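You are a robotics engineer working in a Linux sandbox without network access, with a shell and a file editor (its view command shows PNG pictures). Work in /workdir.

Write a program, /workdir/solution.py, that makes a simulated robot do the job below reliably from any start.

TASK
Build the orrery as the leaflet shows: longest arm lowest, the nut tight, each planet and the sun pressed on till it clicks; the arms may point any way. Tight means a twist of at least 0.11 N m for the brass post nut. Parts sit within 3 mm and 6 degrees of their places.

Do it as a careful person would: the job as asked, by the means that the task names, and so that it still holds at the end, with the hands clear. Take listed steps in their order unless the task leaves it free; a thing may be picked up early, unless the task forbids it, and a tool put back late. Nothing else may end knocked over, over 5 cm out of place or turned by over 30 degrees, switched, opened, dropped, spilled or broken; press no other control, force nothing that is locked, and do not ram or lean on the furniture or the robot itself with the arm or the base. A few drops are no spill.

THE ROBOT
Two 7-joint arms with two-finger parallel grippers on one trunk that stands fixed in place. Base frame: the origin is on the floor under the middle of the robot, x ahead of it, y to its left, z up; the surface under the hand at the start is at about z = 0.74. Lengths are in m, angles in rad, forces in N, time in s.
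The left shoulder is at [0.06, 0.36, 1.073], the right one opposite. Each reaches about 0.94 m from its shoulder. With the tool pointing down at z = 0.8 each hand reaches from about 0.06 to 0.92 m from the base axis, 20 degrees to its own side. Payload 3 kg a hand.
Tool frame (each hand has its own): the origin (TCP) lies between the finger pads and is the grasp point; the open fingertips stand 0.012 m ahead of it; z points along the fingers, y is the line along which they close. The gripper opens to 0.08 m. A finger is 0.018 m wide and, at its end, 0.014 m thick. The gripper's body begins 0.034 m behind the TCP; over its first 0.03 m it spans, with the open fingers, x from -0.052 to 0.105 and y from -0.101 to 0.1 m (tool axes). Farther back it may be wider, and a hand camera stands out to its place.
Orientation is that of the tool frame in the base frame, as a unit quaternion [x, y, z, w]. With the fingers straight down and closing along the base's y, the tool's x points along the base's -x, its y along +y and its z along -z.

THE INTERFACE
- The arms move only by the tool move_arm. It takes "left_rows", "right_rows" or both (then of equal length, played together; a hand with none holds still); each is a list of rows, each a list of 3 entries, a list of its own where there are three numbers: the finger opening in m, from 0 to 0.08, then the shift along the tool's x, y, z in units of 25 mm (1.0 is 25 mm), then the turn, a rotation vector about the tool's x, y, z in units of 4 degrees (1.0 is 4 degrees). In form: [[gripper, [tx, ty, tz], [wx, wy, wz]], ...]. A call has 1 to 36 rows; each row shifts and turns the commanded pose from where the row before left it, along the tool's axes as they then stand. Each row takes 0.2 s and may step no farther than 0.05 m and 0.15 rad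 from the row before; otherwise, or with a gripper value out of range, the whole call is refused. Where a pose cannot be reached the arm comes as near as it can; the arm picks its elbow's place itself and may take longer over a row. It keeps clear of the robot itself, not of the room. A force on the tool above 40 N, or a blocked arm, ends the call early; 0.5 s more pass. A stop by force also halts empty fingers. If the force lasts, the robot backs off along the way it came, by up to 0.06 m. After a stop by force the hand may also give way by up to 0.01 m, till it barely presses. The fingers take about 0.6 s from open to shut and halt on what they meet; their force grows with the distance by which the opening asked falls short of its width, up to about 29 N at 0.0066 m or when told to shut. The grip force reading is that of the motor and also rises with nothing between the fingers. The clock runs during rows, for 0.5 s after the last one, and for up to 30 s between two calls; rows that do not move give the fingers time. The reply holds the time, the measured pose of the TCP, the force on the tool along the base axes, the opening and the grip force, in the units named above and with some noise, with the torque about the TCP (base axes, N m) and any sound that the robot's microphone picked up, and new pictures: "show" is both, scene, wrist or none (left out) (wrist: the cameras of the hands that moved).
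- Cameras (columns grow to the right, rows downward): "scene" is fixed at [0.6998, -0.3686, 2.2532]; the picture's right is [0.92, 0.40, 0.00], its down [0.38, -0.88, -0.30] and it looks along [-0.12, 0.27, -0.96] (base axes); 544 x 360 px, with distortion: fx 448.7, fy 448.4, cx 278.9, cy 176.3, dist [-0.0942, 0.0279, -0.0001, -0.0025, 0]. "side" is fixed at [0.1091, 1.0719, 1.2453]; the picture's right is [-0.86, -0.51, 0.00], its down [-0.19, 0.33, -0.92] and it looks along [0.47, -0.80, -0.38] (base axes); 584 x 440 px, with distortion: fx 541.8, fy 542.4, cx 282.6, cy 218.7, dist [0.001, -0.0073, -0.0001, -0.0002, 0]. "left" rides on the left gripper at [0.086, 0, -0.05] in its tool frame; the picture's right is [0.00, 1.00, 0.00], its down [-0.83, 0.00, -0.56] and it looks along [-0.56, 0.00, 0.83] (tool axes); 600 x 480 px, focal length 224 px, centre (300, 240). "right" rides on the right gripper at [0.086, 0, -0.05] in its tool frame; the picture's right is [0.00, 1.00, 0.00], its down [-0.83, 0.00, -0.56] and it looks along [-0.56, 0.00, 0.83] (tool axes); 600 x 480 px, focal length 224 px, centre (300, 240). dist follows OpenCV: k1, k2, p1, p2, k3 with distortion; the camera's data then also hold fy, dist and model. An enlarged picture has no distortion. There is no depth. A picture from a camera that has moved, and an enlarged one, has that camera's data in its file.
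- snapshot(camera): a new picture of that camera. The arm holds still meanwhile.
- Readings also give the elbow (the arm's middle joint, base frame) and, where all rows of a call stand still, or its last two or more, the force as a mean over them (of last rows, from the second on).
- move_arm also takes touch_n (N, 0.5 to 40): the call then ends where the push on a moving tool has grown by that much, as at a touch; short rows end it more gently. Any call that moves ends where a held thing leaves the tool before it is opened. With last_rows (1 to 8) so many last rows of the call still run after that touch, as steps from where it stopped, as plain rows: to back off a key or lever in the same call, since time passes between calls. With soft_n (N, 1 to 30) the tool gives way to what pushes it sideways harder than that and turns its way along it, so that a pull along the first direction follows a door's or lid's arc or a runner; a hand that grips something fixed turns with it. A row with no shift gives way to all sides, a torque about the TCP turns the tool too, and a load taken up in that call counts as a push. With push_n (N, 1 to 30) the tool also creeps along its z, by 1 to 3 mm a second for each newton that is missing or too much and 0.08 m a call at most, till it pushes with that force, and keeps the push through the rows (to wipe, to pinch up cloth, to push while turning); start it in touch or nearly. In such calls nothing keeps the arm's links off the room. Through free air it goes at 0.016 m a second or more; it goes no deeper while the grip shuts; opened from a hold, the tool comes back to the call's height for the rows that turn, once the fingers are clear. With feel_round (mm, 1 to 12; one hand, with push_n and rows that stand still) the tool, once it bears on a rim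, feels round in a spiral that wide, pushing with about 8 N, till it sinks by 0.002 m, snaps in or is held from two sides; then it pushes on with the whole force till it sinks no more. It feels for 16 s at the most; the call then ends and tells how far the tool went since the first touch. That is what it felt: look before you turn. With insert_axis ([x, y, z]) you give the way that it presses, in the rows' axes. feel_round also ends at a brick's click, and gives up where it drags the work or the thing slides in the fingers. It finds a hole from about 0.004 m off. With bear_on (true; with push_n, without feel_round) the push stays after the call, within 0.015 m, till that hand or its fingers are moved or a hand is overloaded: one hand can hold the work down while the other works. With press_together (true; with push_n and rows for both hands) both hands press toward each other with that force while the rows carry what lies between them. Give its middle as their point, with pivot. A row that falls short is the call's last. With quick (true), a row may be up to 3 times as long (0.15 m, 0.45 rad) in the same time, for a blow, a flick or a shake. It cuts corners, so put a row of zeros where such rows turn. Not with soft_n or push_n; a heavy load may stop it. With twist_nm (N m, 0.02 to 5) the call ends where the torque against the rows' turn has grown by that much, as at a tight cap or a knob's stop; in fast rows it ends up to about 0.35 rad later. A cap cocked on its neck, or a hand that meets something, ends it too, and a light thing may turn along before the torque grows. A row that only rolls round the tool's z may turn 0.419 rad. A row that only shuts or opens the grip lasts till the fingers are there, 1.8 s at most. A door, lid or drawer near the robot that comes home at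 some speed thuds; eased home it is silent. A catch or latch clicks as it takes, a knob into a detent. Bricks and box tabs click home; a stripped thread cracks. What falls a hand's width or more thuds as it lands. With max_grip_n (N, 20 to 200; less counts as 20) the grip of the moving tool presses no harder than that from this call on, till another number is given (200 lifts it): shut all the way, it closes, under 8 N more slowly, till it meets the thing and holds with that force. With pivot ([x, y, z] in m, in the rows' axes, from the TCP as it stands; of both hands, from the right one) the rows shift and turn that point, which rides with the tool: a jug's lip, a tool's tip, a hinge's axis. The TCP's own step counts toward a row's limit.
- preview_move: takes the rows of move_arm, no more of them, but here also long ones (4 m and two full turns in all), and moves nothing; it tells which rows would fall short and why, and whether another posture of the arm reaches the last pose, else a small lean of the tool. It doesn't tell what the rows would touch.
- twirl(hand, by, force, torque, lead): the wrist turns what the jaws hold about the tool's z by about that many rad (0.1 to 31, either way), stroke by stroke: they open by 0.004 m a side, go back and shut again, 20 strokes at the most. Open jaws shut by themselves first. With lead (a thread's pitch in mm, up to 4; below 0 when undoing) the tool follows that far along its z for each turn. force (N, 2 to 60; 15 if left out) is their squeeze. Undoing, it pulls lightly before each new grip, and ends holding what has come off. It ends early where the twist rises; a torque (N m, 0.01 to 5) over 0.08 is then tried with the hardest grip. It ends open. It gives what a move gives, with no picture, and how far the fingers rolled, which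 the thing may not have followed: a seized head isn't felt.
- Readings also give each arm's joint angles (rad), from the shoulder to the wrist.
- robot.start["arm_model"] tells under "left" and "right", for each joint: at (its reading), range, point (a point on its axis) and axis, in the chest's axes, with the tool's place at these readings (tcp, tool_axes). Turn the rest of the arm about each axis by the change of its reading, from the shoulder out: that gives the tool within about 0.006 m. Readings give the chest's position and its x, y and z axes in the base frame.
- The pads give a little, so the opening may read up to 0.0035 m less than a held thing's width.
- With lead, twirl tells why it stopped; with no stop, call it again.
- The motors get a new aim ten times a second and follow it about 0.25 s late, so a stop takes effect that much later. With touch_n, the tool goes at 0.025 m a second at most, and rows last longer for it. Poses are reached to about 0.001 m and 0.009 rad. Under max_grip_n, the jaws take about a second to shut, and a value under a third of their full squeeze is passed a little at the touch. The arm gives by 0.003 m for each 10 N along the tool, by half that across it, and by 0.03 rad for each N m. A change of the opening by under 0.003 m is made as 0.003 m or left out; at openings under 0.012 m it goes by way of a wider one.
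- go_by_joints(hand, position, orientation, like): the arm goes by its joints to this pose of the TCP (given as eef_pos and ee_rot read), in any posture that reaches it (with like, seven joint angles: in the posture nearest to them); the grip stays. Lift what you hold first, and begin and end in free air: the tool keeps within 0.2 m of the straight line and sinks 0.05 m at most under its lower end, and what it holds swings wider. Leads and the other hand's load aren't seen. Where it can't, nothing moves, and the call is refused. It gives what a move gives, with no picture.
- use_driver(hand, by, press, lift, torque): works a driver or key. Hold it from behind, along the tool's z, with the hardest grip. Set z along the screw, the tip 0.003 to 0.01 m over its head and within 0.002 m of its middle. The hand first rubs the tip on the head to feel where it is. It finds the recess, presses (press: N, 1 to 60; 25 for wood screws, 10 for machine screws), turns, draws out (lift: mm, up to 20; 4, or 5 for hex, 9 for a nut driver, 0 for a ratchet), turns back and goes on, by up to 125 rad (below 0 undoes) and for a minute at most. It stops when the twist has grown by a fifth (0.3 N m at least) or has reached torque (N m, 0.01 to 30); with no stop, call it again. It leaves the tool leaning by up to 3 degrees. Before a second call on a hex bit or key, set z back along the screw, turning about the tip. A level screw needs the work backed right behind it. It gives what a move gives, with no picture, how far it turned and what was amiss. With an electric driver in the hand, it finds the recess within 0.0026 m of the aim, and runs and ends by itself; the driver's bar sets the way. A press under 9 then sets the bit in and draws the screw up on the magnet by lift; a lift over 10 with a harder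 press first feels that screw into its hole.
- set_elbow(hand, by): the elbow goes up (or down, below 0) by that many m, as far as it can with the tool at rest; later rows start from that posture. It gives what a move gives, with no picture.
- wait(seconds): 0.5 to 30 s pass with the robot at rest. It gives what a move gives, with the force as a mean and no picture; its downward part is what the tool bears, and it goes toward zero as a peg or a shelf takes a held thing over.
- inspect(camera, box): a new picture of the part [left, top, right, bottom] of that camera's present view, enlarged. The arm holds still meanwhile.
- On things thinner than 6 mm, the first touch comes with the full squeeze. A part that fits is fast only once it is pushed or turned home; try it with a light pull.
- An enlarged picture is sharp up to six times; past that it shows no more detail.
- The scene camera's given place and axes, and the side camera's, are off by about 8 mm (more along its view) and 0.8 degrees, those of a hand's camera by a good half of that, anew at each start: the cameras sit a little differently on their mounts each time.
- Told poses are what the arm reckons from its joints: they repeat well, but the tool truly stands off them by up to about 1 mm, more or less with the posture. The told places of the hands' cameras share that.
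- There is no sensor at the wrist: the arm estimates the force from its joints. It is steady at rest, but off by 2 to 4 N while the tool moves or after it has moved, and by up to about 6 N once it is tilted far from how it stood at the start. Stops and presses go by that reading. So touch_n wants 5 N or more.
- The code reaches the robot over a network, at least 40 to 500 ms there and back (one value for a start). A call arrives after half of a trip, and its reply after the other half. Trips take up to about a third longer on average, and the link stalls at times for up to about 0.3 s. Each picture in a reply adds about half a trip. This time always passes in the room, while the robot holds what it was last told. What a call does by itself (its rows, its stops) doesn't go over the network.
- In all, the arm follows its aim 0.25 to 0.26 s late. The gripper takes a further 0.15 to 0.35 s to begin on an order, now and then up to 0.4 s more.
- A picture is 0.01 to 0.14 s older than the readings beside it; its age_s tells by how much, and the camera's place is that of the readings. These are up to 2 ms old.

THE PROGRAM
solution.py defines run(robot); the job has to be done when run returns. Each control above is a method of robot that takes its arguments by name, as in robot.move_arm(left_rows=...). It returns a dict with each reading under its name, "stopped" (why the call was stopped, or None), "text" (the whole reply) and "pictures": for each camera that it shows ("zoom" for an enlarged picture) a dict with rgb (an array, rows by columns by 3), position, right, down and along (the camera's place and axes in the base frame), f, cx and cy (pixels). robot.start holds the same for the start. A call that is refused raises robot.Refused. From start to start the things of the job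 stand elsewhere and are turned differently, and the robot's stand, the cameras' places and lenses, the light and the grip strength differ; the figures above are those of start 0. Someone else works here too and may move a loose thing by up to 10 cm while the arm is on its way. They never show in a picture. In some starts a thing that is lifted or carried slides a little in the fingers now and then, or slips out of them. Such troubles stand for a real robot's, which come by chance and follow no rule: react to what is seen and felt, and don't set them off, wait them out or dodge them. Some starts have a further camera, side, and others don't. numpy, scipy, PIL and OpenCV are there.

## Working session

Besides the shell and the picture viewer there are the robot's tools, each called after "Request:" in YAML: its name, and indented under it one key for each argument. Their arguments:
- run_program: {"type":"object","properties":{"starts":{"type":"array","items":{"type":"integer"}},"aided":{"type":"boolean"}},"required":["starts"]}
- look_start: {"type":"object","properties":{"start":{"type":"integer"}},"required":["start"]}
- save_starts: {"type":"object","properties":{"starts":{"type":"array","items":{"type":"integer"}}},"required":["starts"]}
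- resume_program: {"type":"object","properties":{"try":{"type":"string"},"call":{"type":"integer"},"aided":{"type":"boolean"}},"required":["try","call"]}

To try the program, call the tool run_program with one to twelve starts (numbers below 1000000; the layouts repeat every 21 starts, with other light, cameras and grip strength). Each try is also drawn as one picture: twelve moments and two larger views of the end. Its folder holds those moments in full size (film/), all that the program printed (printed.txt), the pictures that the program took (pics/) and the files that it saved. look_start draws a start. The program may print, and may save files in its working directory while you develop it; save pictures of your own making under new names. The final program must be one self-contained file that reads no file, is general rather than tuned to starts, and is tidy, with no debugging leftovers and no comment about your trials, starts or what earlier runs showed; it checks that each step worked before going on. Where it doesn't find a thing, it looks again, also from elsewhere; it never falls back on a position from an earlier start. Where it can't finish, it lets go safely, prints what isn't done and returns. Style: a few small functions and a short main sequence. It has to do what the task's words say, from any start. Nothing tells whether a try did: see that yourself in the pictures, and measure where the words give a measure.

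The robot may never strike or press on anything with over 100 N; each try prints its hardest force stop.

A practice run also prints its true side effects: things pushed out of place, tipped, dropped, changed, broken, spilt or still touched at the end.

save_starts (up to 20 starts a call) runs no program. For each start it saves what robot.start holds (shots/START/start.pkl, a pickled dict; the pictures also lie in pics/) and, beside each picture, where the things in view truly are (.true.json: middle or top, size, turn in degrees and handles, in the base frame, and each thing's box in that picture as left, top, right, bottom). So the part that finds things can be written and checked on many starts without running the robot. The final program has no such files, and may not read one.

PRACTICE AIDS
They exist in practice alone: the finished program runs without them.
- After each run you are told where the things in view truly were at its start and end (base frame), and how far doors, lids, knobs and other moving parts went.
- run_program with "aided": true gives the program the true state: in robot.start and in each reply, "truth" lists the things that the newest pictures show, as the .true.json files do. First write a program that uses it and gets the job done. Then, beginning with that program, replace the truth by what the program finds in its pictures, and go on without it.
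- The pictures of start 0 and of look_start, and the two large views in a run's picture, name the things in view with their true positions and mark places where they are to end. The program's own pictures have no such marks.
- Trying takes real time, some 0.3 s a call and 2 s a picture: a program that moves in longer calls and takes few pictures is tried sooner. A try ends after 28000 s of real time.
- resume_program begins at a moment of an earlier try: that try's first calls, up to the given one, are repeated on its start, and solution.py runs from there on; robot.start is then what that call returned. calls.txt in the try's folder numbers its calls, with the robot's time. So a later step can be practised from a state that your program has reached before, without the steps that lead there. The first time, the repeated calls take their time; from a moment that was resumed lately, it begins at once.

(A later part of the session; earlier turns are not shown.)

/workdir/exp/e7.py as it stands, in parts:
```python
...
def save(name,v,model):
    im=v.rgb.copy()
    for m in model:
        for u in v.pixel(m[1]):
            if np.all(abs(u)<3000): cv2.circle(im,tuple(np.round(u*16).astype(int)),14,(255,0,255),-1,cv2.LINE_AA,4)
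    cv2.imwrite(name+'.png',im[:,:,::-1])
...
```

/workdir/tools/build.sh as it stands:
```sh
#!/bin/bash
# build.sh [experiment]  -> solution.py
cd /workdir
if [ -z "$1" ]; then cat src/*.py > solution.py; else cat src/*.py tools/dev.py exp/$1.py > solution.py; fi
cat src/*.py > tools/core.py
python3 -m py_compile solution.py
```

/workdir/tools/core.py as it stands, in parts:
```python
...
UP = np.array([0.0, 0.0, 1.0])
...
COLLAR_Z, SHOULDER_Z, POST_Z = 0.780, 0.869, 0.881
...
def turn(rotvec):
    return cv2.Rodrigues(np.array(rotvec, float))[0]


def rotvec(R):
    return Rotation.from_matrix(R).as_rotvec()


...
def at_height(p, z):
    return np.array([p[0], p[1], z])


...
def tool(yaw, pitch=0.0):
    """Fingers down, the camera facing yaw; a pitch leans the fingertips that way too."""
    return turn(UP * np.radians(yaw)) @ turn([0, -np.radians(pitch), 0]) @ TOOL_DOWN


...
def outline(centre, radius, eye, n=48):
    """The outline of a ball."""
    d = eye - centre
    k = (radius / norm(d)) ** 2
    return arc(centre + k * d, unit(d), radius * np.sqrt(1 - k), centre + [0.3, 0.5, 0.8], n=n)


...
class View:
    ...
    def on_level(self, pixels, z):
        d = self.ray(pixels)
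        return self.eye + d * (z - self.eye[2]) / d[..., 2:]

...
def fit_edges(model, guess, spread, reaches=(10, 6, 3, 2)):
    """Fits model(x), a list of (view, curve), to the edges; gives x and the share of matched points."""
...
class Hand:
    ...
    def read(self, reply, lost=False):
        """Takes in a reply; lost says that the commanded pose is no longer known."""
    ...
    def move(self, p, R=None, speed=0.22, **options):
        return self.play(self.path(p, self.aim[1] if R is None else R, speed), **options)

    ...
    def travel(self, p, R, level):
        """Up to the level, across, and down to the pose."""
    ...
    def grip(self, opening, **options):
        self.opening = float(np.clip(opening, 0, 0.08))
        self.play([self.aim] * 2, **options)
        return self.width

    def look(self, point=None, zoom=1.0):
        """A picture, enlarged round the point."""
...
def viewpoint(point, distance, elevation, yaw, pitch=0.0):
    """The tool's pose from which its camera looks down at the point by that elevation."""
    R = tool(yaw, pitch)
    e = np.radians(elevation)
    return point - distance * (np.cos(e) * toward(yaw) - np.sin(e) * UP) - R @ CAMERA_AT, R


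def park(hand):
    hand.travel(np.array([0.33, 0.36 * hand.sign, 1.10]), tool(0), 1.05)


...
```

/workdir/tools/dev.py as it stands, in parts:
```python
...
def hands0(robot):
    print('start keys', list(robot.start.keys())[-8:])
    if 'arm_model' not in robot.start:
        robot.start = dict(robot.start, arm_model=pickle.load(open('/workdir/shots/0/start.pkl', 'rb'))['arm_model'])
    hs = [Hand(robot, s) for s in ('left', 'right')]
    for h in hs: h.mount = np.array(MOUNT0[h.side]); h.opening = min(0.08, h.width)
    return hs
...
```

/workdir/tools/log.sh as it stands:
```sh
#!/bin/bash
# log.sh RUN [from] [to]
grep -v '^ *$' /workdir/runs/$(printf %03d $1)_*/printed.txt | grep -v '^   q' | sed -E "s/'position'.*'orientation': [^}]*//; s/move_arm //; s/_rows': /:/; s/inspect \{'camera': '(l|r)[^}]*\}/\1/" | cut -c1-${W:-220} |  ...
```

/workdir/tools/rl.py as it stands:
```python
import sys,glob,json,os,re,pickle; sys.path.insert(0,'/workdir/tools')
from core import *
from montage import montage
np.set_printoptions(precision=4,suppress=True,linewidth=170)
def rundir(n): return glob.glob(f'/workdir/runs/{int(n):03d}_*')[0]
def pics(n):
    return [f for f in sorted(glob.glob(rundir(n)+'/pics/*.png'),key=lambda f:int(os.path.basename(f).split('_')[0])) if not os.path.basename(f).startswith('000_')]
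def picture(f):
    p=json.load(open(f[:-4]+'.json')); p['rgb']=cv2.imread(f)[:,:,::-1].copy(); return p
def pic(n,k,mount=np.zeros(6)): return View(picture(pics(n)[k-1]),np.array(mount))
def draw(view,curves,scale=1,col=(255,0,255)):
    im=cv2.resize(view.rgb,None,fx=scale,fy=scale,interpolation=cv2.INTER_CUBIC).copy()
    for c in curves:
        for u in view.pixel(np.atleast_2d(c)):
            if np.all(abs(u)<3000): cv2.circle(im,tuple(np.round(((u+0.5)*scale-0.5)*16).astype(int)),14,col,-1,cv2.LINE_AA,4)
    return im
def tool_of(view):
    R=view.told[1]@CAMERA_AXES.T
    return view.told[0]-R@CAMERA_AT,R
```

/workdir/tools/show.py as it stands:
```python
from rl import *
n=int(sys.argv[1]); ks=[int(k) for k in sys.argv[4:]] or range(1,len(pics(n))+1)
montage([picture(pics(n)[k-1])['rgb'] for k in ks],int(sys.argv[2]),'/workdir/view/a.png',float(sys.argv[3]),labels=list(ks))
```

View /workdir/view/a.png

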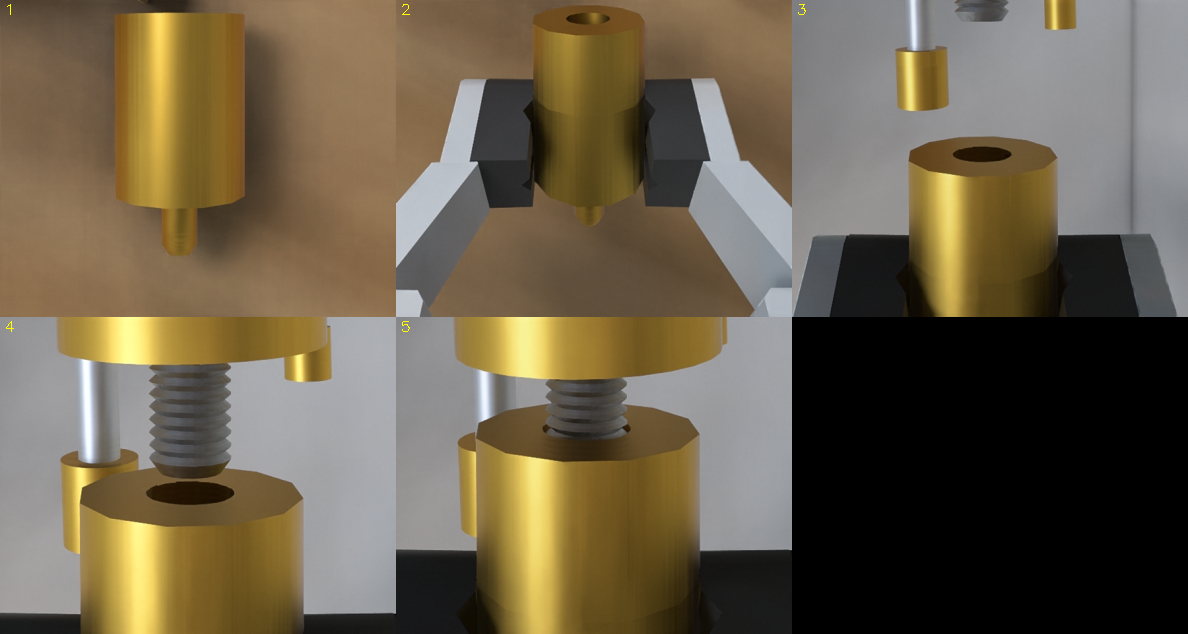

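```bash
cd /workdir && cat exp/common2.txt > exp/e8.py; cat >> exp/e8.py <<'E'
def go(robot):
    L,Rr=hands0(robot); post=np.array([0.4783,0.0765,POST_Z])
    L.grip(0.03); L.look(post,6)
    L.move(L.at-0.03*L.axes[:,2]+0.01*UP,speed=0.05); L.look(post,6)
    L.move(at_height(L.at,0.98))
    R=tool(0); L.travel(post+0.06*UP,R,0.98); L.look(post+0.02*UP,4)
    L.move(at_height(post,0.9),speed=0.05)
    for k in range(3):
        r=robot.twirl(hand='left',by=20,force=20,torque=0.15,lead=1.5); L.read(r,lost=True); L.opening=L.width
        print(r['text']); L.look(post,3)
E
tools/build.sh e8; tail -2 runs/021_start0/calls.txt
```

```text
223 351.1 s move_arm
224 351.2 s inspect
```

Request:
resume_program:
  try: "021_start0"
  call: 224
  aided: true

```text
start 0: the program ran to its end; ended at 511 s after 15 calls; force stops 0; side effects: none; picture: runs/022_start0/film.png
truly, at the start (base frame, m): orrery stand middle [0.478, 0.077, 0.811], turned -23.0 degrees; blue neptune arm middle [0.48, 0.342, 0.808], turned 0.0 degrees; teal uranus arm middle [0.468, -0.102, 0.802], turned 0.0 degrees; yellow saturn arm middle [0.71, 0.603, 0.787], turned -2.0 degrees; brown jupiter arm middle [0.575, -0.152, 0.789], turned 180.0 degrees; red mars arm middle [0.357, 0.478, 0.787], turned -40.0 degrees; green earth arm middle [0.324, -0.009, 0.772], turned 99.0 degrees; white venus arm middle [0.522, 0.252, 0.767], turned -135.0 degrees; grey mercury arm middle [0.534, -0.315, 0.771], turned -87.0 degrees; cream planet ring middle [0.623, -0.272, 0.76], turned -90.0 degrees; blue neptune ball middle [0.706, -0.306, 0.748], turned -32.0 degrees; teal uranus ball middle [0.429, 0.276, 0.749], turned -105.0 degrees; yellow saturn ball middle [0.334, -0.271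, 0.758], turned 147.0 degrees; brown jupiter ball middle [0.718, 0.487, 0.753], turned -49.0 degrees; red mars ball middle [0.536, -0.401, 0.746], turned -143.0 degrees; green earth ball middle [0.395, 0.402, 0.756], turned 90.0 degrees
truly, at the end (base frame, m): orrery stand middle [0.478, 0.077, 0.811], turned -23.0 degrees; blue neptune arm middle [0.479, 0.184, 0.839], turned 90.0 degrees; teal uranus arm middle [0.48, -0.02, 0.842], turned -89.0 degrees; yellow saturn arm middle [0.529, 0.136, 0.848], turned 50.0 degrees; brown jupiter arm middle [0.517, 0.033, 0.851], turned -49.0 degrees; red mars arm middle [0.521, 0.092, 0.862], turned 21.0 degrees; green earth arm middle [0.513, 0.068, 0.866], turned -14.0 degrees; white venus arm middle [0.486, 0.1, 0.873], turned 73.0 degrees; grey mercury arm middle [0.485, 0.061, 0.879], turned -66.0 degrees; cream planet ring middle [0.623, -0.272, 0.76], turned -90.0 degrees; blue neptune ball middle [0.706, -0.306, 0.748], turned -32.0 degrees; teal uranus ball middle [0.429, 0.276, 0.749], turned -105.0 degrees; yellow saturn ball middle [0.334, -0.271, 0.758], turned 147.0 degrees; brown jupiter ball middle [0.718, 0.487, 0.753], turned -49.0 degrees; red mars ball middle [0.536, -0.401, 0.746], turned -143.0 degrees; green earth ball middle [0.395, 0.402, 0.756], turned 90.0 degrees
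03
right_finger_force: 0.0
right_joint angles: [0.0, -0.956, 0.002, 2.779, -0.002, 1.318, 0.005]
right_elbow: [-0.1509, -0.3599, 1.3231]
chest position: [0.0003, -0.0, 1.073]
chest axes: [[1.0, 0.0, 0.0], [0.0, 1.0, 0.0], [0.0, 0.0, 1.0]]
fingers rolled: 1.937
strokes: 3
stopped: the twist at the wrist rose to the torque asked for
#15 pic6 inspect {'camera': 'left', 'box': [206, 253, 406, 413]}
```

```bash
cd /workdir && W=400 tools/log.sh 22 | grep -v "^right\|^chest\|^left_\|^truth"; python3 tools/show.py 22 4 0.5
```

```text
start keys ['right_joint angles', 'right_elbow', 'chest position', 'chest axes', '6.00 times; it has an f, cx and cy of its own', 'truth', 'pictures', 'arm_model']
#1 t=352.6 {'left:2} [0.4763, 0.0803, 0.9017] F [0.4, 1.8, -1.2] w 0.0304 0.0 
#2 pic1 l 
#3 t=354.4 {'left:4} [0.4646, 0.1027, 0.9278] F [1.1, 1.3, -1.9] w 0.0304 0.1 
#4 pic2 l 
#5 t=355.8 {'left:2} [0.4645, 0.1027, 0.98] F [2.0, 0.4, -3.5] w 0.0304 0.0 
#6 t=360.8 go_by_joints {'hand': 'left', } [0.478, 0.0768, 0.9794] F [0.9, 0.1, -1.4] w 0.0304 0.0 
#7 t=361.7 {'left:1} [0.4781, 0.0763, 0.9415] F [1.6, -0.5, -0.2] w 0.0304 0.1 
#8 pic3 l 
#9 t=363.6 {'left:5} [0.4781, 0.0764, 0.9002] F [0.5, 0.4, 0.6] w 0.0304 0.2 
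#10 t=426.9 twirl {'hand': 'left', 'by': 20, 'force': 20, 'torque': 0.15, 'lead': 1.5} [0.4781, 0.0769, 0.897] F [1.6, 0.7, 0.2] w 0.0348 0.1 ['fingers rolled: 19.722', 'strokes: 7']
t: 426.9
fingers rolled: 19.722
strokes: 7
#11 pic4 l 
#12 t=487.1 twirl {'hand': 'left', 'by': 20, 'force': 20, 'torque': 0.15, 'lead': 1.5} [0.4782, 0.0766, 0.8935] F [2.2, 0.5, -1.3] w 0.0346 0.1 ['fingers rolled: 15.708', 'strokes: 6']
t: 487.1
fingers rolled: 15.708
strokes: 6
#13 pic5 l 
#14 t=510.4 twirl {'hand': 'left', 'by': 20, 'force': 20, 'torque': 0.15, 'lead': 1.5} [0.4779, 0.0758, 0.8932] F [1.2, -0.2, -0.5] w 0.0348 0.1 ['fingers rolled: 1.937', 'strokes: 3', 'stopped: the twist at the wrist rose to the torque asked for']
t: 510.4
fingers rolled: 1.937
strokes: 3
stopped: the twist at the wrist rose to the torque asked for
#15 pic6 l 
```

View /workdir/view/a.png

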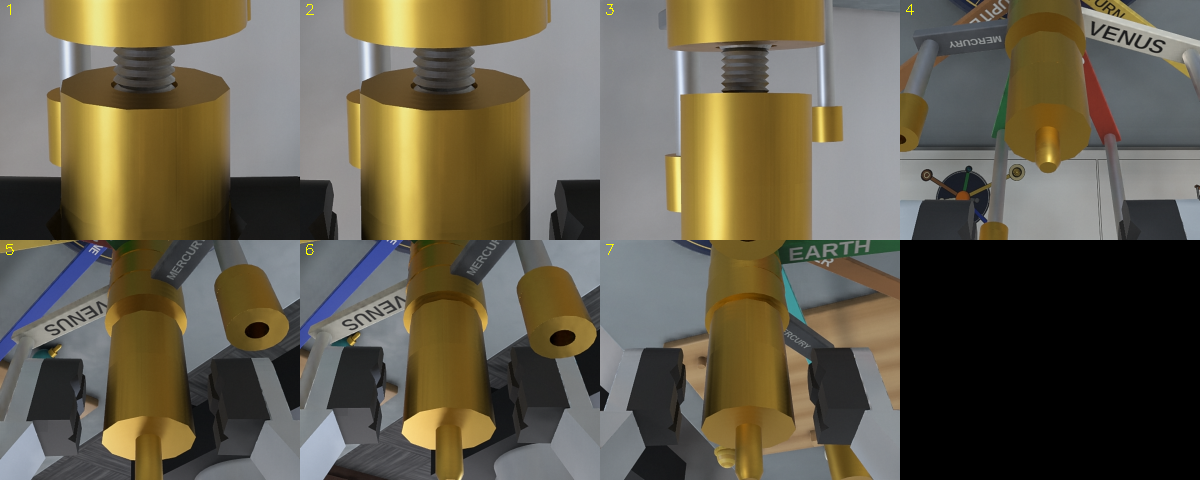

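```bash
cd /workdir
cat exp/common2.txt > exp/e9.py; cat >> exp/e9.py <<'E'
def go(robot):
    L,Rr=hands0(robot); post=np.array([0.4783,0.0765,POST_Z])
    tq=lambda: L.reply['left_ft_torque']
    L.read(robot.wait(seconds=1)); print('OPEN',tq(),L.joints)
    L.grip(0); L.read(robot.wait(seconds=1)); print('SHUT',tq()); R0=L.axes
    for k in range(14):
        L.move(L.aim[0],L.aim[1]@turn([0,0,np.radians(1.0 if k<6 else 3)])); L.read(robot.wait(seconds=0.5))
        print('TURN',k,np.degrees(rotvec(R0.T@L.axes))[2].round(2),tq())
    L.grip(0.028); L.read(robot.wait(seconds=1)); print('OPEN',tq()); L.look(post,2)
E
tools/build.sh e9; tail -2 runs/022_start0/calls.txt
```

```text
238 510.4 s twirl
239 510.6 s inspect
```

Request:
resume_program:
  try: "022_start0"
  call: 239
  aided: true

```text
start 0: the program ran to its end; ended at 548 s after 34 calls; force stops 0; side effects: none; picture: runs/023_start0/film.png
truly, at the start (base frame, m): orrery stand middle [0.478, 0.077, 0.811], turned -23.0 degrees; blue neptune arm middle [0.48, 0.342, 0.808], turned 0.0 degrees; teal uranus arm middle [0.468, -0.102, 0.802], turned 0.0 degrees; yellow saturn arm middle [0.71, 0.603, 0.787], turned -2.0 degrees; brown jupiter arm middle [0.575, -0.152, 0.789], turned 180.0 degrees; red mars arm middle [0.357, 0.478, 0.787], turned -40.0 degrees; green earth arm middle [0.324, -0.009, 0.772], turned 99.0 degrees; white venus arm middle [0.522, 0.252, 0.767], turned -135.0 degrees; grey mercury arm middle [0.534, -0.315, 0.771], turned -87.0 degrees; cream planet ring middle [0.623, -0.272, 0.76], turned -90.0 degrees; blue neptune ball middle [0.706, -0.306, 0.748], turned -32.0 degrees; teal uranus ball middle [0.429, 0.276, 0.749], turned -105.0 degrees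; yellow saturn ball middle [0.334, -0.271, 0.758], turned 147.0 degrees; brown jupiter ball middle [0.718, 0.487, 0.753], turned -49.0 degrees; red mars ball middle [0.536, -0.401, 0.746], turned -143.0 degrees; green earth ball middle [0.395, 0.402, 0.756], turned 90.0 degrees
truly, at the end (base frame, m): orrery stand middle [0.478, 0.077, 0.811], turned -23.0 degrees; blue neptune arm middle [0.479, 0.184, 0.839], turned 90.0 degrees; teal uranus arm middle [0.48, -0.02, 0.842], turned -89.0 degrees; yellow saturn arm middle [0.529, 0.136, 0.848], turned 50.0 degrees; brown jupiter arm middle [0.518, 0.033, 0.851], turned -49.0 degrees; red mars arm middle [0.521, 0.093, 0.862], turned 22.0 degrees; green earth arm middle [0.513, 0.068, 0.866], turned -13.0 degrees; white venus arm middle [0.486, 0.1, 0.873], turned 73.0 degrees; grey mercury arm middle [0.486, 0.061, 0.879], turned -66.0 degrees; cream planet ring middle [0.623, -0.272, 0.76], turned -90.0 degrees; blue neptune ball middle [0.706, -0.306, 0.748], turned -32.0 degrees; teal uranus ball middle [0.429, 0.276, 0.749], turned -105.0 degrees; yellow saturn ball middle [0.334, -0.271, 0.758], turned 147.0 degrees; brown jupiter ball middle [0.718, 0.487, 0.753], turned -49.0 degrees; red mars ball middle [0.536, -0.401, 0.746], turned -143.0 degrees; green earth ball middle [0.395, 0.402, 0.756], turned 90.0 degrees
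4.4 wait {'seconds': 0.5} [0.33, -0.3597, 1.1001] F [-0.6, -0.6, -2.0] w 0.0203 0.0 
TURN 13 29.61 [-0.01, 0.14, 0.15]
#32 t=545.8 move_arm {'left_rows': 2} [0.478, 0.0764, 0.8935] F [1.6, 0.7, -1.1] w 0.0281 0.1 
#33 t=547.5 wait {'seconds': 1} [0.3301, -0.3596, 1.1001] F [-0.5, -0.4, -1.8] w 0.0203 0.1 
OPEN [-0.04, 0.21, -0.13]
#34 pic1 inspect {'camera': 'left', 'box': [156, 213, 456, 453]}
```

```bash
cd /workdir && grep "^OPEN\|^SHUT\|^TURN\|heard" runs/023_start0/printed.txt
```

```text
OPEN [0.05, 0.32, -0.06] [ 0.014  0.197  0.571  2.377 -0.18   0.607 -1.192]
SHUT [0.06, 0.32, -0.05]
TURN 0 0.73 [0.08, 0.31, 0.16]
TURN 1 1.56 [-0.01, 0.33, 0.41]
TURN 2 2.54 [-0.12, 0.31, 0.31]
TURN 3 3.62 [-0.22, 0.34, 0.38]
TURN 4 4.55 [-0.11, 0.45, 0.37]
TURN 5 5.53 [-0.14, 0.43, 0.37]
TURN 6 8.62 [-0.09, 0.29, 0.29]
TURN 7 11.9 [-0.2, 0.2, 0.3]
TURN 8 14.77 [0.02, 0.29, 0.29]
TURN 9 18.0 [0.03, 0.3, 0.02]
TURN 10 20.52 [0.14, 0.33, 0.22]
TURN 11 23.54 [0.05, 0.29, 0.08]
TURN 12 26.67 [-0.05, -0.05, 0.22]
TURN 13 29.61 [-0.01, 0.14, 0.15]
OPEN [-0.04, 0.21, -0.13]
```

```bash
cd /workdir
cat exp/common2.txt > exp/e10.py; cat >> exp/e10.py <<'E'
def go(robot):
    L,Rr=hands0(robot); post=np.array([0.4783,0.0765,POST_Z])
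    L.move(at_height(L.at,0.98))
    c=np.array([0.468,0.499,0.7682]); R=tool(20)
    L.travel(c+0.05*UP,R,0.98); L.grip(0.055); v=L.look(c,4)
    f=lambda x:[(v,outline(x,0.02,v.eye))]
    c,m=fit_edges(f,c,np.array([.003,.003,.0005]),(20,10,5,3,2)); print('sun',c,m)
    L.move(c+0.002*UP,speed=0.05); L.grip(0); ct=L.axes.T@(c-L.at)
    L.move(at_height(L.at,1.0)); L.travel(np.array([0.48,0.1,1.12]),R,1.0)
    Rr.travel(np.array([0.48,-0.10,1.05]),tool(90,56),1.05); Rr.look(L.at,6); park(Rr)
    L.move(at_height(post,0.935)-R@ct+0.01*UP); L.look(post+0.03*UP,3)
    print(L.move(at_height(post,0.905)-R@ct,speed=0.01,touch_n=6),L.at+L.axes@ct); L.look(post+0.03*UP,3)
    for k in range(8):
        L.move(L.aim[0]-0.0015*UP,speed=0.01); print('PRESS',L.at+L.axes@ct,L.force)
        if L.force[2]>26: break
    L.grip(0.05); L.move(at_height(L.at,0.99)); L.look(post+0.03*UP,4)
E
tools/build.sh e10
```

```text
(no output)
```

Request:
resume_program:
  try: "022_start0"
  call: 239
  aided: true

```text
start 0: the program ran to its end; ended at 551 s after 27 calls; force stops 1, the hardest at 40 N; side effects: none; picture: runs/024_start0/film.png
truly, at the start (base frame, m): orrery stand middle [0.478, 0.077, 0.811], turned -23.0 degrees; blue neptune arm middle [0.48, 0.342, 0.808], turned 0.0 degrees; teal uranus arm middle [0.468, -0.102, 0.802], turned 0.0 degrees; yellow saturn arm middle [0.71, 0.603, 0.787], turned -2.0 degrees; brown jupiter arm middle [0.575, -0.152, 0.789], turned 180.0 degrees; red mars arm middle [0.357, 0.478, 0.787], turned -40.0 degrees; green earth arm middle [0.324, -0.009, 0.772], turned 99.0 degrees; white venus arm middle [0.522, 0.252, 0.767], turned -135.0 degrees; grey mercury arm middle [0.534, -0.315, 0.771], turned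 -87.0 degrees; cream planet ring middle [0.623, -0.272, 0.76], turned -90.0 degrees; blue neptune ball middle [0.706, -0.306, 0.748], turned -32.0 degrees; teal uranus ball middle [0.429, 0.276, 0.749], turned -105.0 degrees; yellow saturn ball middle [0.334, -0.271, 0.758], turned 147.0 degrees; brown jupiter ball middle [0.718, 0.487, 0.753], turned -49.0 degrees; red mars ball middle [0.536, -0.401, 0.746], turned -143.0 degrees; green earth ball middle [0.395, 0.402, 0.756], turned 90.0 degrees
truly, at the end (base frame, m): orrery stand middle [0.478, 0.077, 0.811], turned -23.0 degrees; blue neptune arm middle [0.479, 0.184, 0.839], turned 90.0 degrees; teal uranus arm middle [0.48, -0.02, 0.842], turned -89.0 degrees; yellow saturn arm middle [0.529, 0.136, 0.848], turned 50.0 degrees; brown jupiter arm middle [0.518, 0.033, 0.851], turned -49.0 degrees; red mars arm middle [0.521, 0.093, 0.862], turned 22.0 degrees; green earth arm middle [0.513, 0.068, 0.866], turned -13.0 degrees; white venus arm middle [0.486, 0.1, 0.873], turned 73.0 degrees; grey mercury arm middle [0.485, 0.061, 0.879], turned -66.0 degrees; cream planet ring middle [0.623, -0.272, 0.76], turned -90.0 degrees; blue neptune ball middle [0.706, -0.306, 0.748], turned -32.0 degrees; teal uranus ball middle [0.429, 0.276, 0.749], turned -105.0 degrees; yellow saturn ball middle [0.334, -0.271, 0.758], turned 147.0 degrees; brown jupiter ball middle [0.718, 0.487, 0.753], turned -49.0 degrees; red mars ball middle [0.536, -0.401, 0.746], turned -143.0 degrees; green earth ball middle [0.395, 0.402, 0.756], turned 91.0 degrees
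dest at 40 N']
PRESS [0.4788 0.0764 0.9164] [-6.   6.6 25.9]
#25 t=549.9 move_arm {'left_rows': 2} [0.4788, 0.0763, 0.9215] F [1.6, 0.0, -1.6] w 0.0499 0.1 ['stops so far: 1, the hardest at 40 N']
#26 t=550.9 move_arm {'left_rows': 2} [0.4786, 0.0762, 0.9811] F [1.2, 0.8, -2.5] w 0.0499 0.1 ['stops so far: 1, the hardest at 40 N']
#27 pic5 inspect {'camera': 'left', 'box': [230, 189, 380, 309]}
```

```bash
cd /workdir && W=220 tools/log.sh 24; python3 tools/show.py 24 3 0.6
```

```text
start keys ['right_joint angles', 'right_elbow', 'chest position', 'chest axes', '3.00 times; it has an f, cx and cy of its own', 'truth', 'pictures', 'arm_model']
#1 t=511.8 {'left:2} [0.4777, 0.0761, 0.9805] F [1.0, -0.2, -0.6] w 0.0348 0.1 
#2 t=514.7 go_by_joints {'hand': 'left', } [0.4677, 0.4992, 0.9801] F [1.3, 0.7, -0.5] w 0.0348 0.1 
#3 t=516.2 {'left:4} [0.4685, 0.4989, 0.8187] F [1.4, -0.9, 0.9] w 0.0348 0.0 
#4 t=517.5 {'left:2} [0.468, 0.4989, 0.8185] F [2.0, -1.1, 1.0] w 0.0549 0.1 
#5 pic1 l 
sun [0.4668 0.4989 0.7682] 0.034006949183679885
#6 t=519.9 {'left:5} [0.4669, 0.4986, 0.7732] F [0.5, 1.1, 0.1] w 0.0549 0.1 ['stops so far: 1, the hardest at 40 N', 'stopped in row 5 (left hand): the force on the tool passed its limit at 40 N (the readings are from a
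#7 t=521.7 {'left:2} [0.4669, 0.4988, 0.7731] F [0.4, 0.8, 0.0] w 0.0 22.6 ['stops so far: 1, the hardest at 40 N']
#8 t=523.6 {'left:6} [0.4668, 0.4985, 1.0004] F [0.7, 0.3, -0.7] w 0.0 22.8 ['stops so far: 1, the hardest at 40 N']
#9 t=526.1 go_by_joints {'hand': 'left', } [0.48, 0.0998, 1.12] F [1.0, 1.1, -0.9] w 0.0 23.1 ['stops so far: 1, the hardest at 40 N']
#10 t=529.8 go_by_joints {'hand': 'right', } [0.4798, -0.0993, 1.0499] F [-0.7, 0.9, -0.9] w 0.0203 0.1 ['stops so far: 1, the hardest at 40 N']
#11 pic2 r 
#12 t=533.8 go_by_joints {'hand': 'right', } [0.33, -0.3604, 1.1005] F [-0.9, -0.7, -3.5] w 0.0203 0.1 ['stops so far: 1, the hardest at 40 N']
#13 t=535.5 {'left:4} [0.4783, 0.0764, 0.9496] F [0.8, 1.3, 0.6] w 0.0 22.3 ['stops so far: 1, the hardest at 40 N']
#14 pic3 l 
#15 t=539.9 {'left:20, 'touch_n': 6} [0.4788, 0.0764, 0.9216] F [2.5, 0.3, -1.0] w 0.0 22.6 ['stops so far: 1, the hardest at 40 N', "stopped in row 17 (left hand): the force on the tool changed by as much as was asked; 
stopped in row 17 (left hand): the force on the tool changed by as much as was asked; the commanded pose now lies on the row's line, as far along as the tool got [0.4787 0.0765 0.9167]
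#16 pic4 l 
#17 t=541.0 {'left:1} [0.4788, 0.0764, 0.9215] F [2.0, 0.7, 1.3] w 0.0 23.1 ['stops so far: 1, the hardest at 40 N']
PRESS [0.4787 0.0765 0.9166] [2.  0.7 1.3]
#18 t=541.9 {'left:1} [0.4788, 0.0764, 0.9215] F [0.8, 1.6, 5.7] w 0.0 22.5 ['stops so far: 1, the hardest at 40 N']
PRESS [0.4787 0.0765 0.9166] [0.8 1.6 5.7]
#19 t=542.8 {'left:1} [0.4788, 0.0764, 0.9215] F [-0.1, 2.2, 8.2] w 0.0 23.0 ['stops so far: 1, the hardest at 40 N']
PRESS [0.4787 0.0765 0.9166] [-0.1  2.2  8.2]
#20 t=543.7 {'left:1} [0.4788, 0.0764, 0.9214] F [-1.5, 3.4, 12.3] w 0.0 22.4 ['stops so far: 1, the hardest at 40 N']
PRESS [0.4787 0.0765 0.9165] [-1.5  3.4 12.3]
#21 t=544.5 {'left:1} [0.4788, 0.0764, 0.9214] F [-2.4, 3.9, 15.0] w 0.0 22.5 ['stops so far: 1, the hardest at 40 N']
PRESS [0.4787 0.0765 0.9165] [-2.4  3.9 15. ]
#22 t=545.5 {'left:1} [0.4788, 0.0763, 0.9213] F [-3.8, 5.0, 19.0] w 0.0 22.6 ['stops so far: 1, the hardest at 40 N']
PRESS [0.4787 0.0764 0.9164] [-3.8  5.  19. ]
#23 t=546.4 {'left:1} [0.4788, 0.0763, 0.9213] F [-4.6, 5.6, 21.6] w 0.0 23.2 ['stops so far: 1, the hardest at 40 N']
PRESS [0.4787 0.0764 0.9164] [-4.6  5.6 21.6]
#24 t=547.3 {'left:1} [0.4788, 0.0763, 0.9213] F [-6.0, 6.6, 25.9] w 0.0 22.6 ['stops so far: 1, the hardest at 40 N']
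PRESS [0.4788 0.0764 0.9164] [-6.   6.6 25.9]
#25 t=549.9 {'left:2} [0.4788, 0.0763, 0.9215] F [1.6, 0.0, -1.6] w 0.0499 0.1 ['stops so far: 1, the hardest at 40 N']
#26 t=550.9 {'left:2} [0.4786, 0.0762, 0.9811] F [1.2, 0.8, -2.5] w 0.0499 0.1 ['stops so far: 1, the hardest at 40 N']
#27 pic5 l 
```

View /workdir/view/a.png

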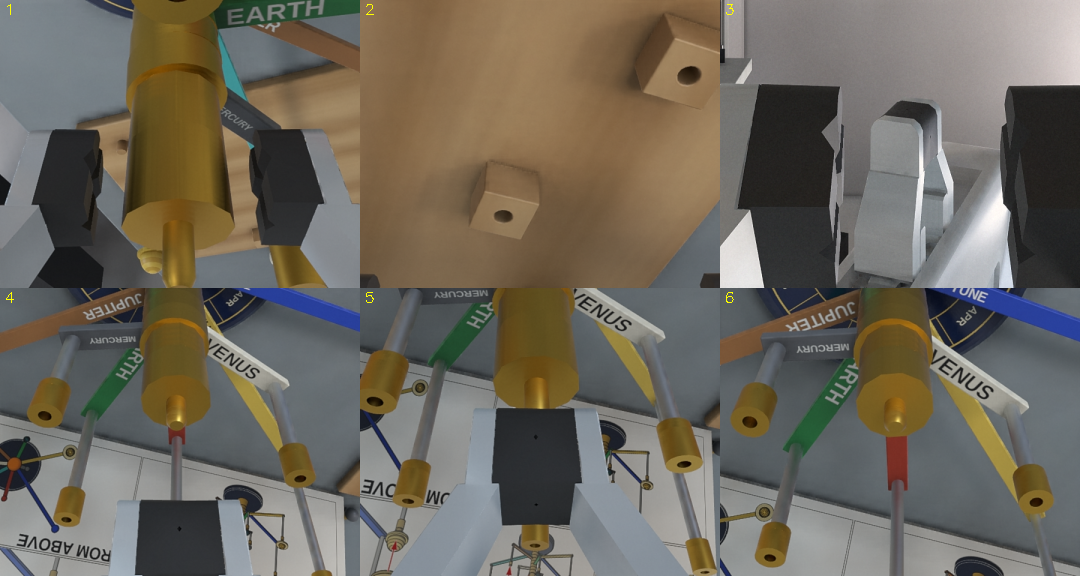

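```bash
cd /workdir
python3 - <<'E'
s=open('/workdir/exp/e10.py').read()
s=s.replace("""    c=np.array([0.468,0.499,0.7682]); R=tool(20)
""","""    c=np.array([0.468,0.499,0.7682]); R=tool(20)
    L.travel(*viewpoint(c,0.3,65,0),0.98); v=L.look(); hsv=cv2.cvtColor(v.rgb,cv2.COLOR_RGB2HSV)
    m=cv2.erode(((hsv[...,0]>6)&(hsv[...,0]<17)&(hsv[...,1]>190)&(hsv[...,2]>90)).astype(np.uint8),np.ones((5,5)))
    n,lab,st,cen=cv2.connectedComponentsWithStats(m); c=v.on_level(cen[1+st[1:,4].argmax()],0.7682); print('SUN',c)
    return
""")
open('/workdir/exp/e10.py','w').write(s)
E
tools/build.sh e10
```

```text
(no output)
```

Request:
resume_program:
  try: "022_start0"
  call: 239
  aided: true

```text
start 0: the program ran to its end; ended at 514 s after 3 calls; force stops 0; side effects: none; picture: runs/025_start0/film.png
truly, at the start (base frame, m): orrery stand middle [0.478, 0.077, 0.811], turned -23.0 degrees; blue neptune arm middle [0.48, 0.342, 0.808], turned 0.0 degrees; teal uranus arm middle [0.468, -0.102, 0.802], turned 0.0 degrees; yellow saturn arm middle [0.71, 0.603, 0.787], turned -2.0 degrees; brown jupiter arm middle [0.575, -0.152, 0.789], turned 180.0 degrees; red mars arm middle [0.357, 0.478, 0.787], turned -40.0 degrees; green earth arm middle [0.324, -0.009, 0.772], turned 99.0 degrees; white venus arm middle [0.522, 0.252, 0.767], turned -135.0 degrees; grey mercury arm middle [0.534, -0.315, 0.771], turned -87.0 degrees; cream planet ring middle [0.623, -0.272, 0.76], turned -90.0 degrees; blue neptune ball middle [0.706, -0.306, 0.748], turned -32.0 degrees; teal uranus ball middle [0.429, 0.276, 0.749], turned -105.0 degrees; yellow saturn ball middle [0.334, -0.271, 0.758], turned 147.0 degrees; brown jupiter ball middle [0.718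, 0.487, 0.753], turned -49.0 degrees; red mars ball middle [0.536, -0.401, 0.746], turned -143.0 degrees; green earth ball middle [0.395, 0.402, 0.756], turned 90.0 degrees
truly, at the end (base frame, m): orrery stand middle [0.478, 0.077, 0.811], turned -23.0 degrees; blue neptune arm middle [0.479, 0.184, 0.839], turned 90.0 degrees; teal uranus arm middle [0.48, -0.02, 0.842], turned -89.0 degrees; yellow saturn arm middle [0.529, 0.136, 0.848], turned 50.0 degrees; brown jupiter arm middle [0.517, 0.033, 0.851], turned -49.0 degrees; red mars arm middle [0.521, 0.092, 0.862], turned 21.0 degrees; green earth arm middle [0.513, 0.068, 0.866], turned -14.0 degrees; white venus arm middle [0.486, 0.1, 0.873], turned 73.0 degrees; grey mercury arm middle [0.485, 0.061, 0.879], turned -66.0 degrees; cream planet ring middle [0.623, -0.272, 0.76], turned -90.0 degrees; blue neptune ball middle [0.706, -0.306, 0.748], turned -32.0 degrees; teal uranus ball middle [0.429, 0.276, 0.749], turned -105.0 degrees; yellow saturn ball middle [0.334, -0.271, 0.758], turned 147.0 degrees; brown jupiter ball middle [0.718, 0.487, 0.753], turned -49.0 degrees; red mars ball middle [0.536, -0.401, 0.746], turned -143.0 degrees; green earth ball middle [0.395, 0.402, 0.756], turned 90.0 degrees
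loat64(-0.3573470230620141), np.float64(0.0), np.float64(2.6762471542419015), np.float64(-8.882388700600853e-05), np.float64(0.8227447840017786), np.float64(-0.36206322122080165)], 'orientation': [np.float64(0.0), np.float64(1.0), np.float64(0.0), np.float64(0.0)]} [0.4266, 0.4992, 0.9904] F [-0.4, -1.3, -1.1] w 0.0348 0.1 
#3 pic1 snapshot {'camera': 'left'} ['taken']
SUN [0.471  0.4968 0.7682]
```

```bash
cd /workdir && W=220 tools/log.sh 25; python3 tools/show.py 25 1 1.3 2
```

```text
start keys ['right_joint angles', 'right_elbow', 'chest position', 'chest axes', '3.00 times; it has an f, cx and cy of its own', 'truth', 'pictures', 'arm_model']
#1 t=511.8 {'left:2} [0.4781, 0.0755, 0.9799] F [1.1, 0.0, -0.6] w 0.0348 0.1 
#2 t=514.1 go_by_joints {'hand': 'left', } [0.4266, 0.4992, 0.9904] F [-0.4, -1.3, -1.1] w 0.0348 0.1 
#3 pic1 snapshot {'camera': 'left'} ['taken']
SUN [0.471  0.4968 0.7682]
```

View /workdir/view/a.png

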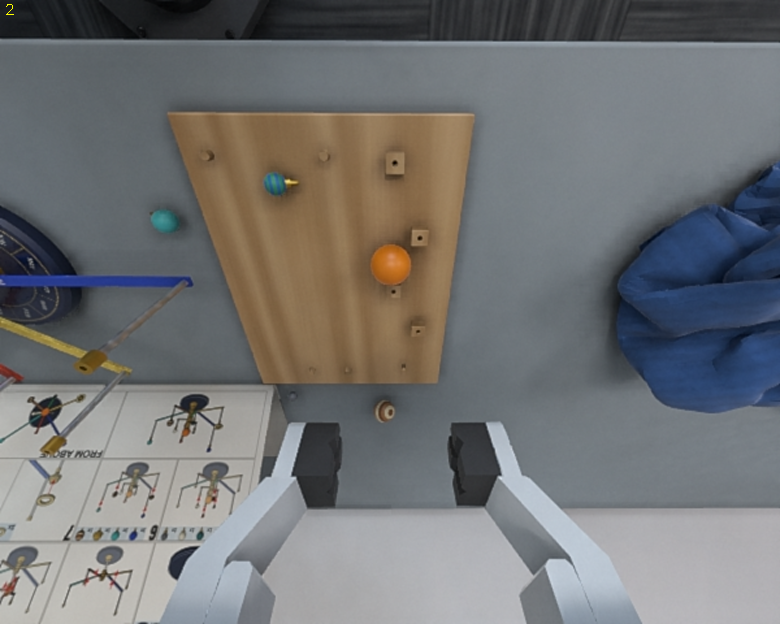

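```bash
cd /workdir && python3 - <<'E'
s=open('/workdir/exp/e10.py').read()
a=s.index("    L.travel(*viewpoint(c,0.3"); b=s.index("    f=lambda x:[(v,outline")
s=s[:a]+"""    L.grip(0.055)
    for k in range(3):
        L.travel(c+0.05*UP,R,0.98); v=L.look(); hsv=cv2.cvtColor(v.rgb,cv2.COLOR_RGB2HSV)
        m=cv2.erode(((hsv[...,0]>6)&(hsv[...,0]<17)&(hsv[...,1]>190)&(hsv[...,2]>90)).astype(np.uint8),np.ones((5,5)))
        n,lab,st,cen=cv2.connectedComponentsWithStats(m)
        if n<2:
            L.travel(*viewpoint(c,0.3,65,0),0.98); v=L.look(); hsv=cv2.cvtColor(v.rgb,cv2.COLOR_RGB2HSV)
            m=cv2.erode(((hsv[...,0]>6)&(hsv[...,0]<17)&(hsv[...,1]>190)&(hsv[...,2]>90)).astype(np.uint8),np.ones((5,5)))
            n,lab,st,cen=cv2.connectedComponentsWithStats(m)
        c0=c; c=v.on_level(cen[1+st[1:,4].argmax()],0.7682); print('SUN',c)
        if norm(c-c0)<0.008: break
    v=L.look(c,4)
"""+s[b:]
s=s.replace("np.array([.003,.003,.0005]),(20,10,5,3,2)); print('sun',c,m)","np.array([.003,.003,.005]),(30,20,10,5,3,2)); print('sun',c,m); save('sun',v,f(c))")
s=s.replace("L.move(c+0.002*UP,speed=0.05)","L.move(c+0.004*UP,speed=0.05,touch_n=10)")
open('/workdir/exp/e10.py','w').write(s)
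E
tools/build.sh e10
```

```text
(no output)
```

Request:
resume_program:
  try: "022_start0"
  call: 239
  aided: true

```text
start 0: the program ran to its end; ended at 556 s after 32 calls; force stops 0; side effects: none; picture: runs/026_start0/film.png
truly, at the start (base frame, m): orrery stand middle [0.478, 0.077, 0.811], turned -23.0 degrees; blue neptune arm middle [0.48, 0.342, 0.808], turned 0.0 degrees; teal uranus arm middle [0.468, -0.102, 0.802], turned 0.0 degrees; yellow saturn arm middle [0.71, 0.603, 0.787], turned -2.0 degrees; brown jupiter arm middle [0.575, -0.152, 0.789], turned 180.0 degrees; red mars arm middle [0.357, 0.478, 0.787], turned -40.0 degrees; green earth arm middle [0.324, -0.009, 0.772], turned 99.0 degrees; white venus arm middle [0.522, 0.252, 0.767], turned -135.0 degrees; grey mercury arm middle [0.534, -0.315, 0.771], turned -87.0 degrees; cream planet ring middle [0.623, -0.272, 0.76], turned -90.0 degrees; blue neptune ball middle [0.706, -0.306, 0.748], turned -32.0 degrees; teal uranus ball middle [0.429, 0.276, 0.749], turned -105.0 degrees; yellow saturn ball middle [0.334, -0.271, 0.758], turned 147.0 degrees; brown jupiter ball middle [0.718, 0.487, 0.753], turned -49.0 degrees; red mars ball middle [0.536, -0.401, 0.746], turned -143.0 degrees; green earth ball middle [0.395, 0.402, 0.756], turned 90.0 degrees
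truly, at the end (base frame, m): orrery stand middle [0.478, 0.077, 0.811], turned -23.0 degrees; blue neptune arm middle [0.478, 0.184, 0.839], turned 90.0 degrees; teal uranus arm middle [0.481, -0.02, 0.843], turned -89.0 degrees; yellow saturn arm middle [0.531, 0.135, 0.847], turned 48.0 degrees; brown jupiter arm middle [0.519, 0.034, 0.852], turned -47.0 degrees; red mars arm middle [0.52, 0.095, 0.861], turned 24.0 degrees; green earth arm middle [0.514, 0.07, 0.866], turned -11.0 degrees; white venus arm middle [0.488, 0.1, 0.873], turned 70.0 degrees; grey mercury arm middle [0.485, 0.061, 0.879], turned -68.0 degrees; cream planet ring middle [0.623, -0.272, 0.76], turned -90.0 degrees; blue neptune ball middle [0.706, -0.306, 0.748], turned -32.0 degrees; teal uranus ball middle [0.429, 0.276, 0.749], turned -105.0 degrees; yellow saturn ball middle [0.334, -0.271, 0.758], turned 147.0 degrees; brown jupiter ball middle [0.718, 0.487, 0.753], turned -49.0 degrees; red mars ball middle [0.536, -0.401, 0.746], turned -143.0 degrees; green earth ball middle [0.396, 0.401, 0.756], turned 99.0 degrees
 t=551.6 move_arm {'left_rows': 1} [0.4793, 0.0766, 0.9272] F [-4.4, 5.4, 17.0] w 0.0382 28.7 
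PRESS [0.4788 0.0765 0.9216] [-4.4  5.4 17. ]
#30 t=553.9 move_arm {'left_rows': 2} [0.4792, 0.0767, 0.9272] F [0.2, 1.8, 0.0] w 0.0502 0.1 
#31 t=555.1 move_arm {'left_rows': 2} [0.4787, 0.0766, 0.9866] F [-2.5, 1.5, -2.9] w 0.0502 0.0 
#32 pic7 inspect {'camera': 'left', 'box': [229, 184, 379, 304]}
```

```bash
cd /workdir && W=170 tools/log.sh 26; python3 tools/show.py 26 4 0.5
```

```text
start keys ['right_joint angles', 'right_elbow', 'chest position', 'chest axes', '3.00 times; it has an f, cx and cy of its own', 'truth', 'pictures', 'arm_model']
#1 t=511.8 {'left:2} [0.4777, 0.0761, 0.9805] F [1.0, -0.2, -0.6] w 0.0348 0.1 
#2 t=513.1 {'left:2} [0.4776, 0.076, 0.9802] F [1.1, -0.5, -0.3] w 0.0549 0.1 
#3 t=515.8 go_by_joints {'hand': 'left', } [0.4675, 0.4995, 0.9802] F [-0.1, -0.3, -0.3] w 0.0549 0.0 
#4 t=517.3 {'left:4} [0.4677, 0.4988, 0.8187] F [-0.9, 0.5, 2.0] w 0.0549 0.0 
#5 pic1 snapshot {'camera': 'left'} ['taken']
SUN [0.399  0.4551 0.7682]
#6 t=519.2 {'left:4} [0.468, 0.4985, 0.9794] F [-0.5, 1.3, -1.5] w 0.0549 0.0 
#7 t=520.5 go_by_joints {'hand': 'left', } [0.3983, 0.4545, 0.9803] F [-0.5, 1.2, -1.6] w 0.0549 0.1 
#8 t=522.0 {'left:4} [0.3987, 0.4547, 0.8181] F [1.5, 0.9, -1.3] w 0.0549 0.0 
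#9 pic2 snapshot {'camera': 'left'} ['taken']
SUN [0.3972 0.4542 0.7682]
#10 pic3 l 
sun [0.3972 0.4559 0.7675] 1.0
#11 t=525.5 {'left:5, 'touch_n': 10} [0.3975, 0.4564, 0.7732] F [0.9, 0.0, 1.7] w 0.0549 0.6 ["stopped in row 5 (left hand): the force on the tool changed by as much as w
#12 t=527.5 {'left:2} [0.3977, 0.456, 0.7731] F [1.3, -0.5, 0.1] w 0.0382 28.9 
#13 t=529.4 {'left:6} [0.3978, 0.4547, 1.0001] F [0.1, -1.4, -0.9] w 0.0382 29.6 
#14 t=531.7 go_by_joints {'hand': 'left', } [0.4799, 0.0993, 1.12] F [-0.3, 1.5, -1.4] w 0.0382 28.9 
#15 t=535.4 go_by_joints {'hand': 'right', } [0.4802, -0.0997, 1.0506] F [-1.2, 0.0, -2.1] w 0.0203 0.0 
#16 pic4 r 
#17 t=539.4 go_by_joints {'hand': 'right', } [0.3301, -0.3598, 1.1001] F [-2.0, -0.4, -2.1] w 0.0203 0.1 
#18 t=540.9 {'left:4} [0.4783, 0.0764, 0.951] F [0.8, 0.1, 0.6] w 0.0382 29.1 
#19 pic5 l 
#20 t=544.2 {'left:20, 'touch_n': 6} [0.4792, 0.0766, 0.9313] F [0.6, 2.6, -1.3] w 0.0382 29.1 ["stopped in row 12 (left hand): the force on the tool changed by as much a
stopped in row 12 (left hand): the force on the tool changed by as much as was asked; the commanded pose now lies on the row's line, as far along as the tool got [0.4787 
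#21 pic6 l 
#22 t=545.4 {'left:1} [0.4792, 0.0766, 0.9313] F [0.0, 3.0, 1.9] w 0.0382 28.8 
PRESS [0.4787 0.0765 0.9257] [0.  3.  1.9]
#23 t=546.3 {'left:1} [0.4792, 0.0766, 0.931] F [-0.3, 3.2, 4.2] w 0.0382 28.8 
PRESS [0.4787 0.0765 0.9254] [-0.3  3.2  4.2]
#24 t=547.2 {'left:1} [0.4794, 0.0768, 0.9303] F [-1.0, 3.9, 5.7] w 0.0382 28.7 
PRESS [0.4789 0.0767 0.9247] [-1.   3.9  5.7]
#25 t=548.1 {'left:1} [0.4791, 0.0769, 0.9295] F [-2.0, 4.5, 6.7] w 0.0382 29.1 
PRESS [0.4786 0.0768 0.9239] [-2.   4.5  6.7]
#26 t=549.0 {'left:1} [0.4791, 0.0769, 0.9293] F [-2.1, 4.4, 8.6] w 0.0382 28.6 
PRESS [0.4786 0.0768 0.9237] [-2.1  4.4  8.6]
#27 t=549.8 {'left:1} [0.4792, 0.0768, 0.9282] F [-2.8, 4.5, 12.5] w 0.0382 28.7 
PRESS [0.4787 0.0767 0.9226] [-2.8  4.5 12.5]
#28 t=550.7 {'left:1} [0.4792, 0.0768, 0.9281] F [-3.3, 4.7, 13.6] w 0.0382 28.8 
PRESS [0.4787 0.0767 0.9225] [-3.3  4.7 13.6]
#29 t=551.6 {'left:1} [0.4793, 0.0766, 0.9272] F [-4.4, 5.4, 17.0] w 0.0382 28.7 
PRESS [0.4788 0.0765 0.9216] [-4.4  5.4 17. ]
#30 t=553.9 {'left:2} [0.4792, 0.0767, 0.9272] F [0.2, 1.8, 0.0] w 0.0502 0.1 
#31 t=555.1 {'left:2} [0.4787, 0.0766, 0.9866] F [-2.5, 1.5, -2.9] w 0.0502 0.0 
#32 pic7 l 
```

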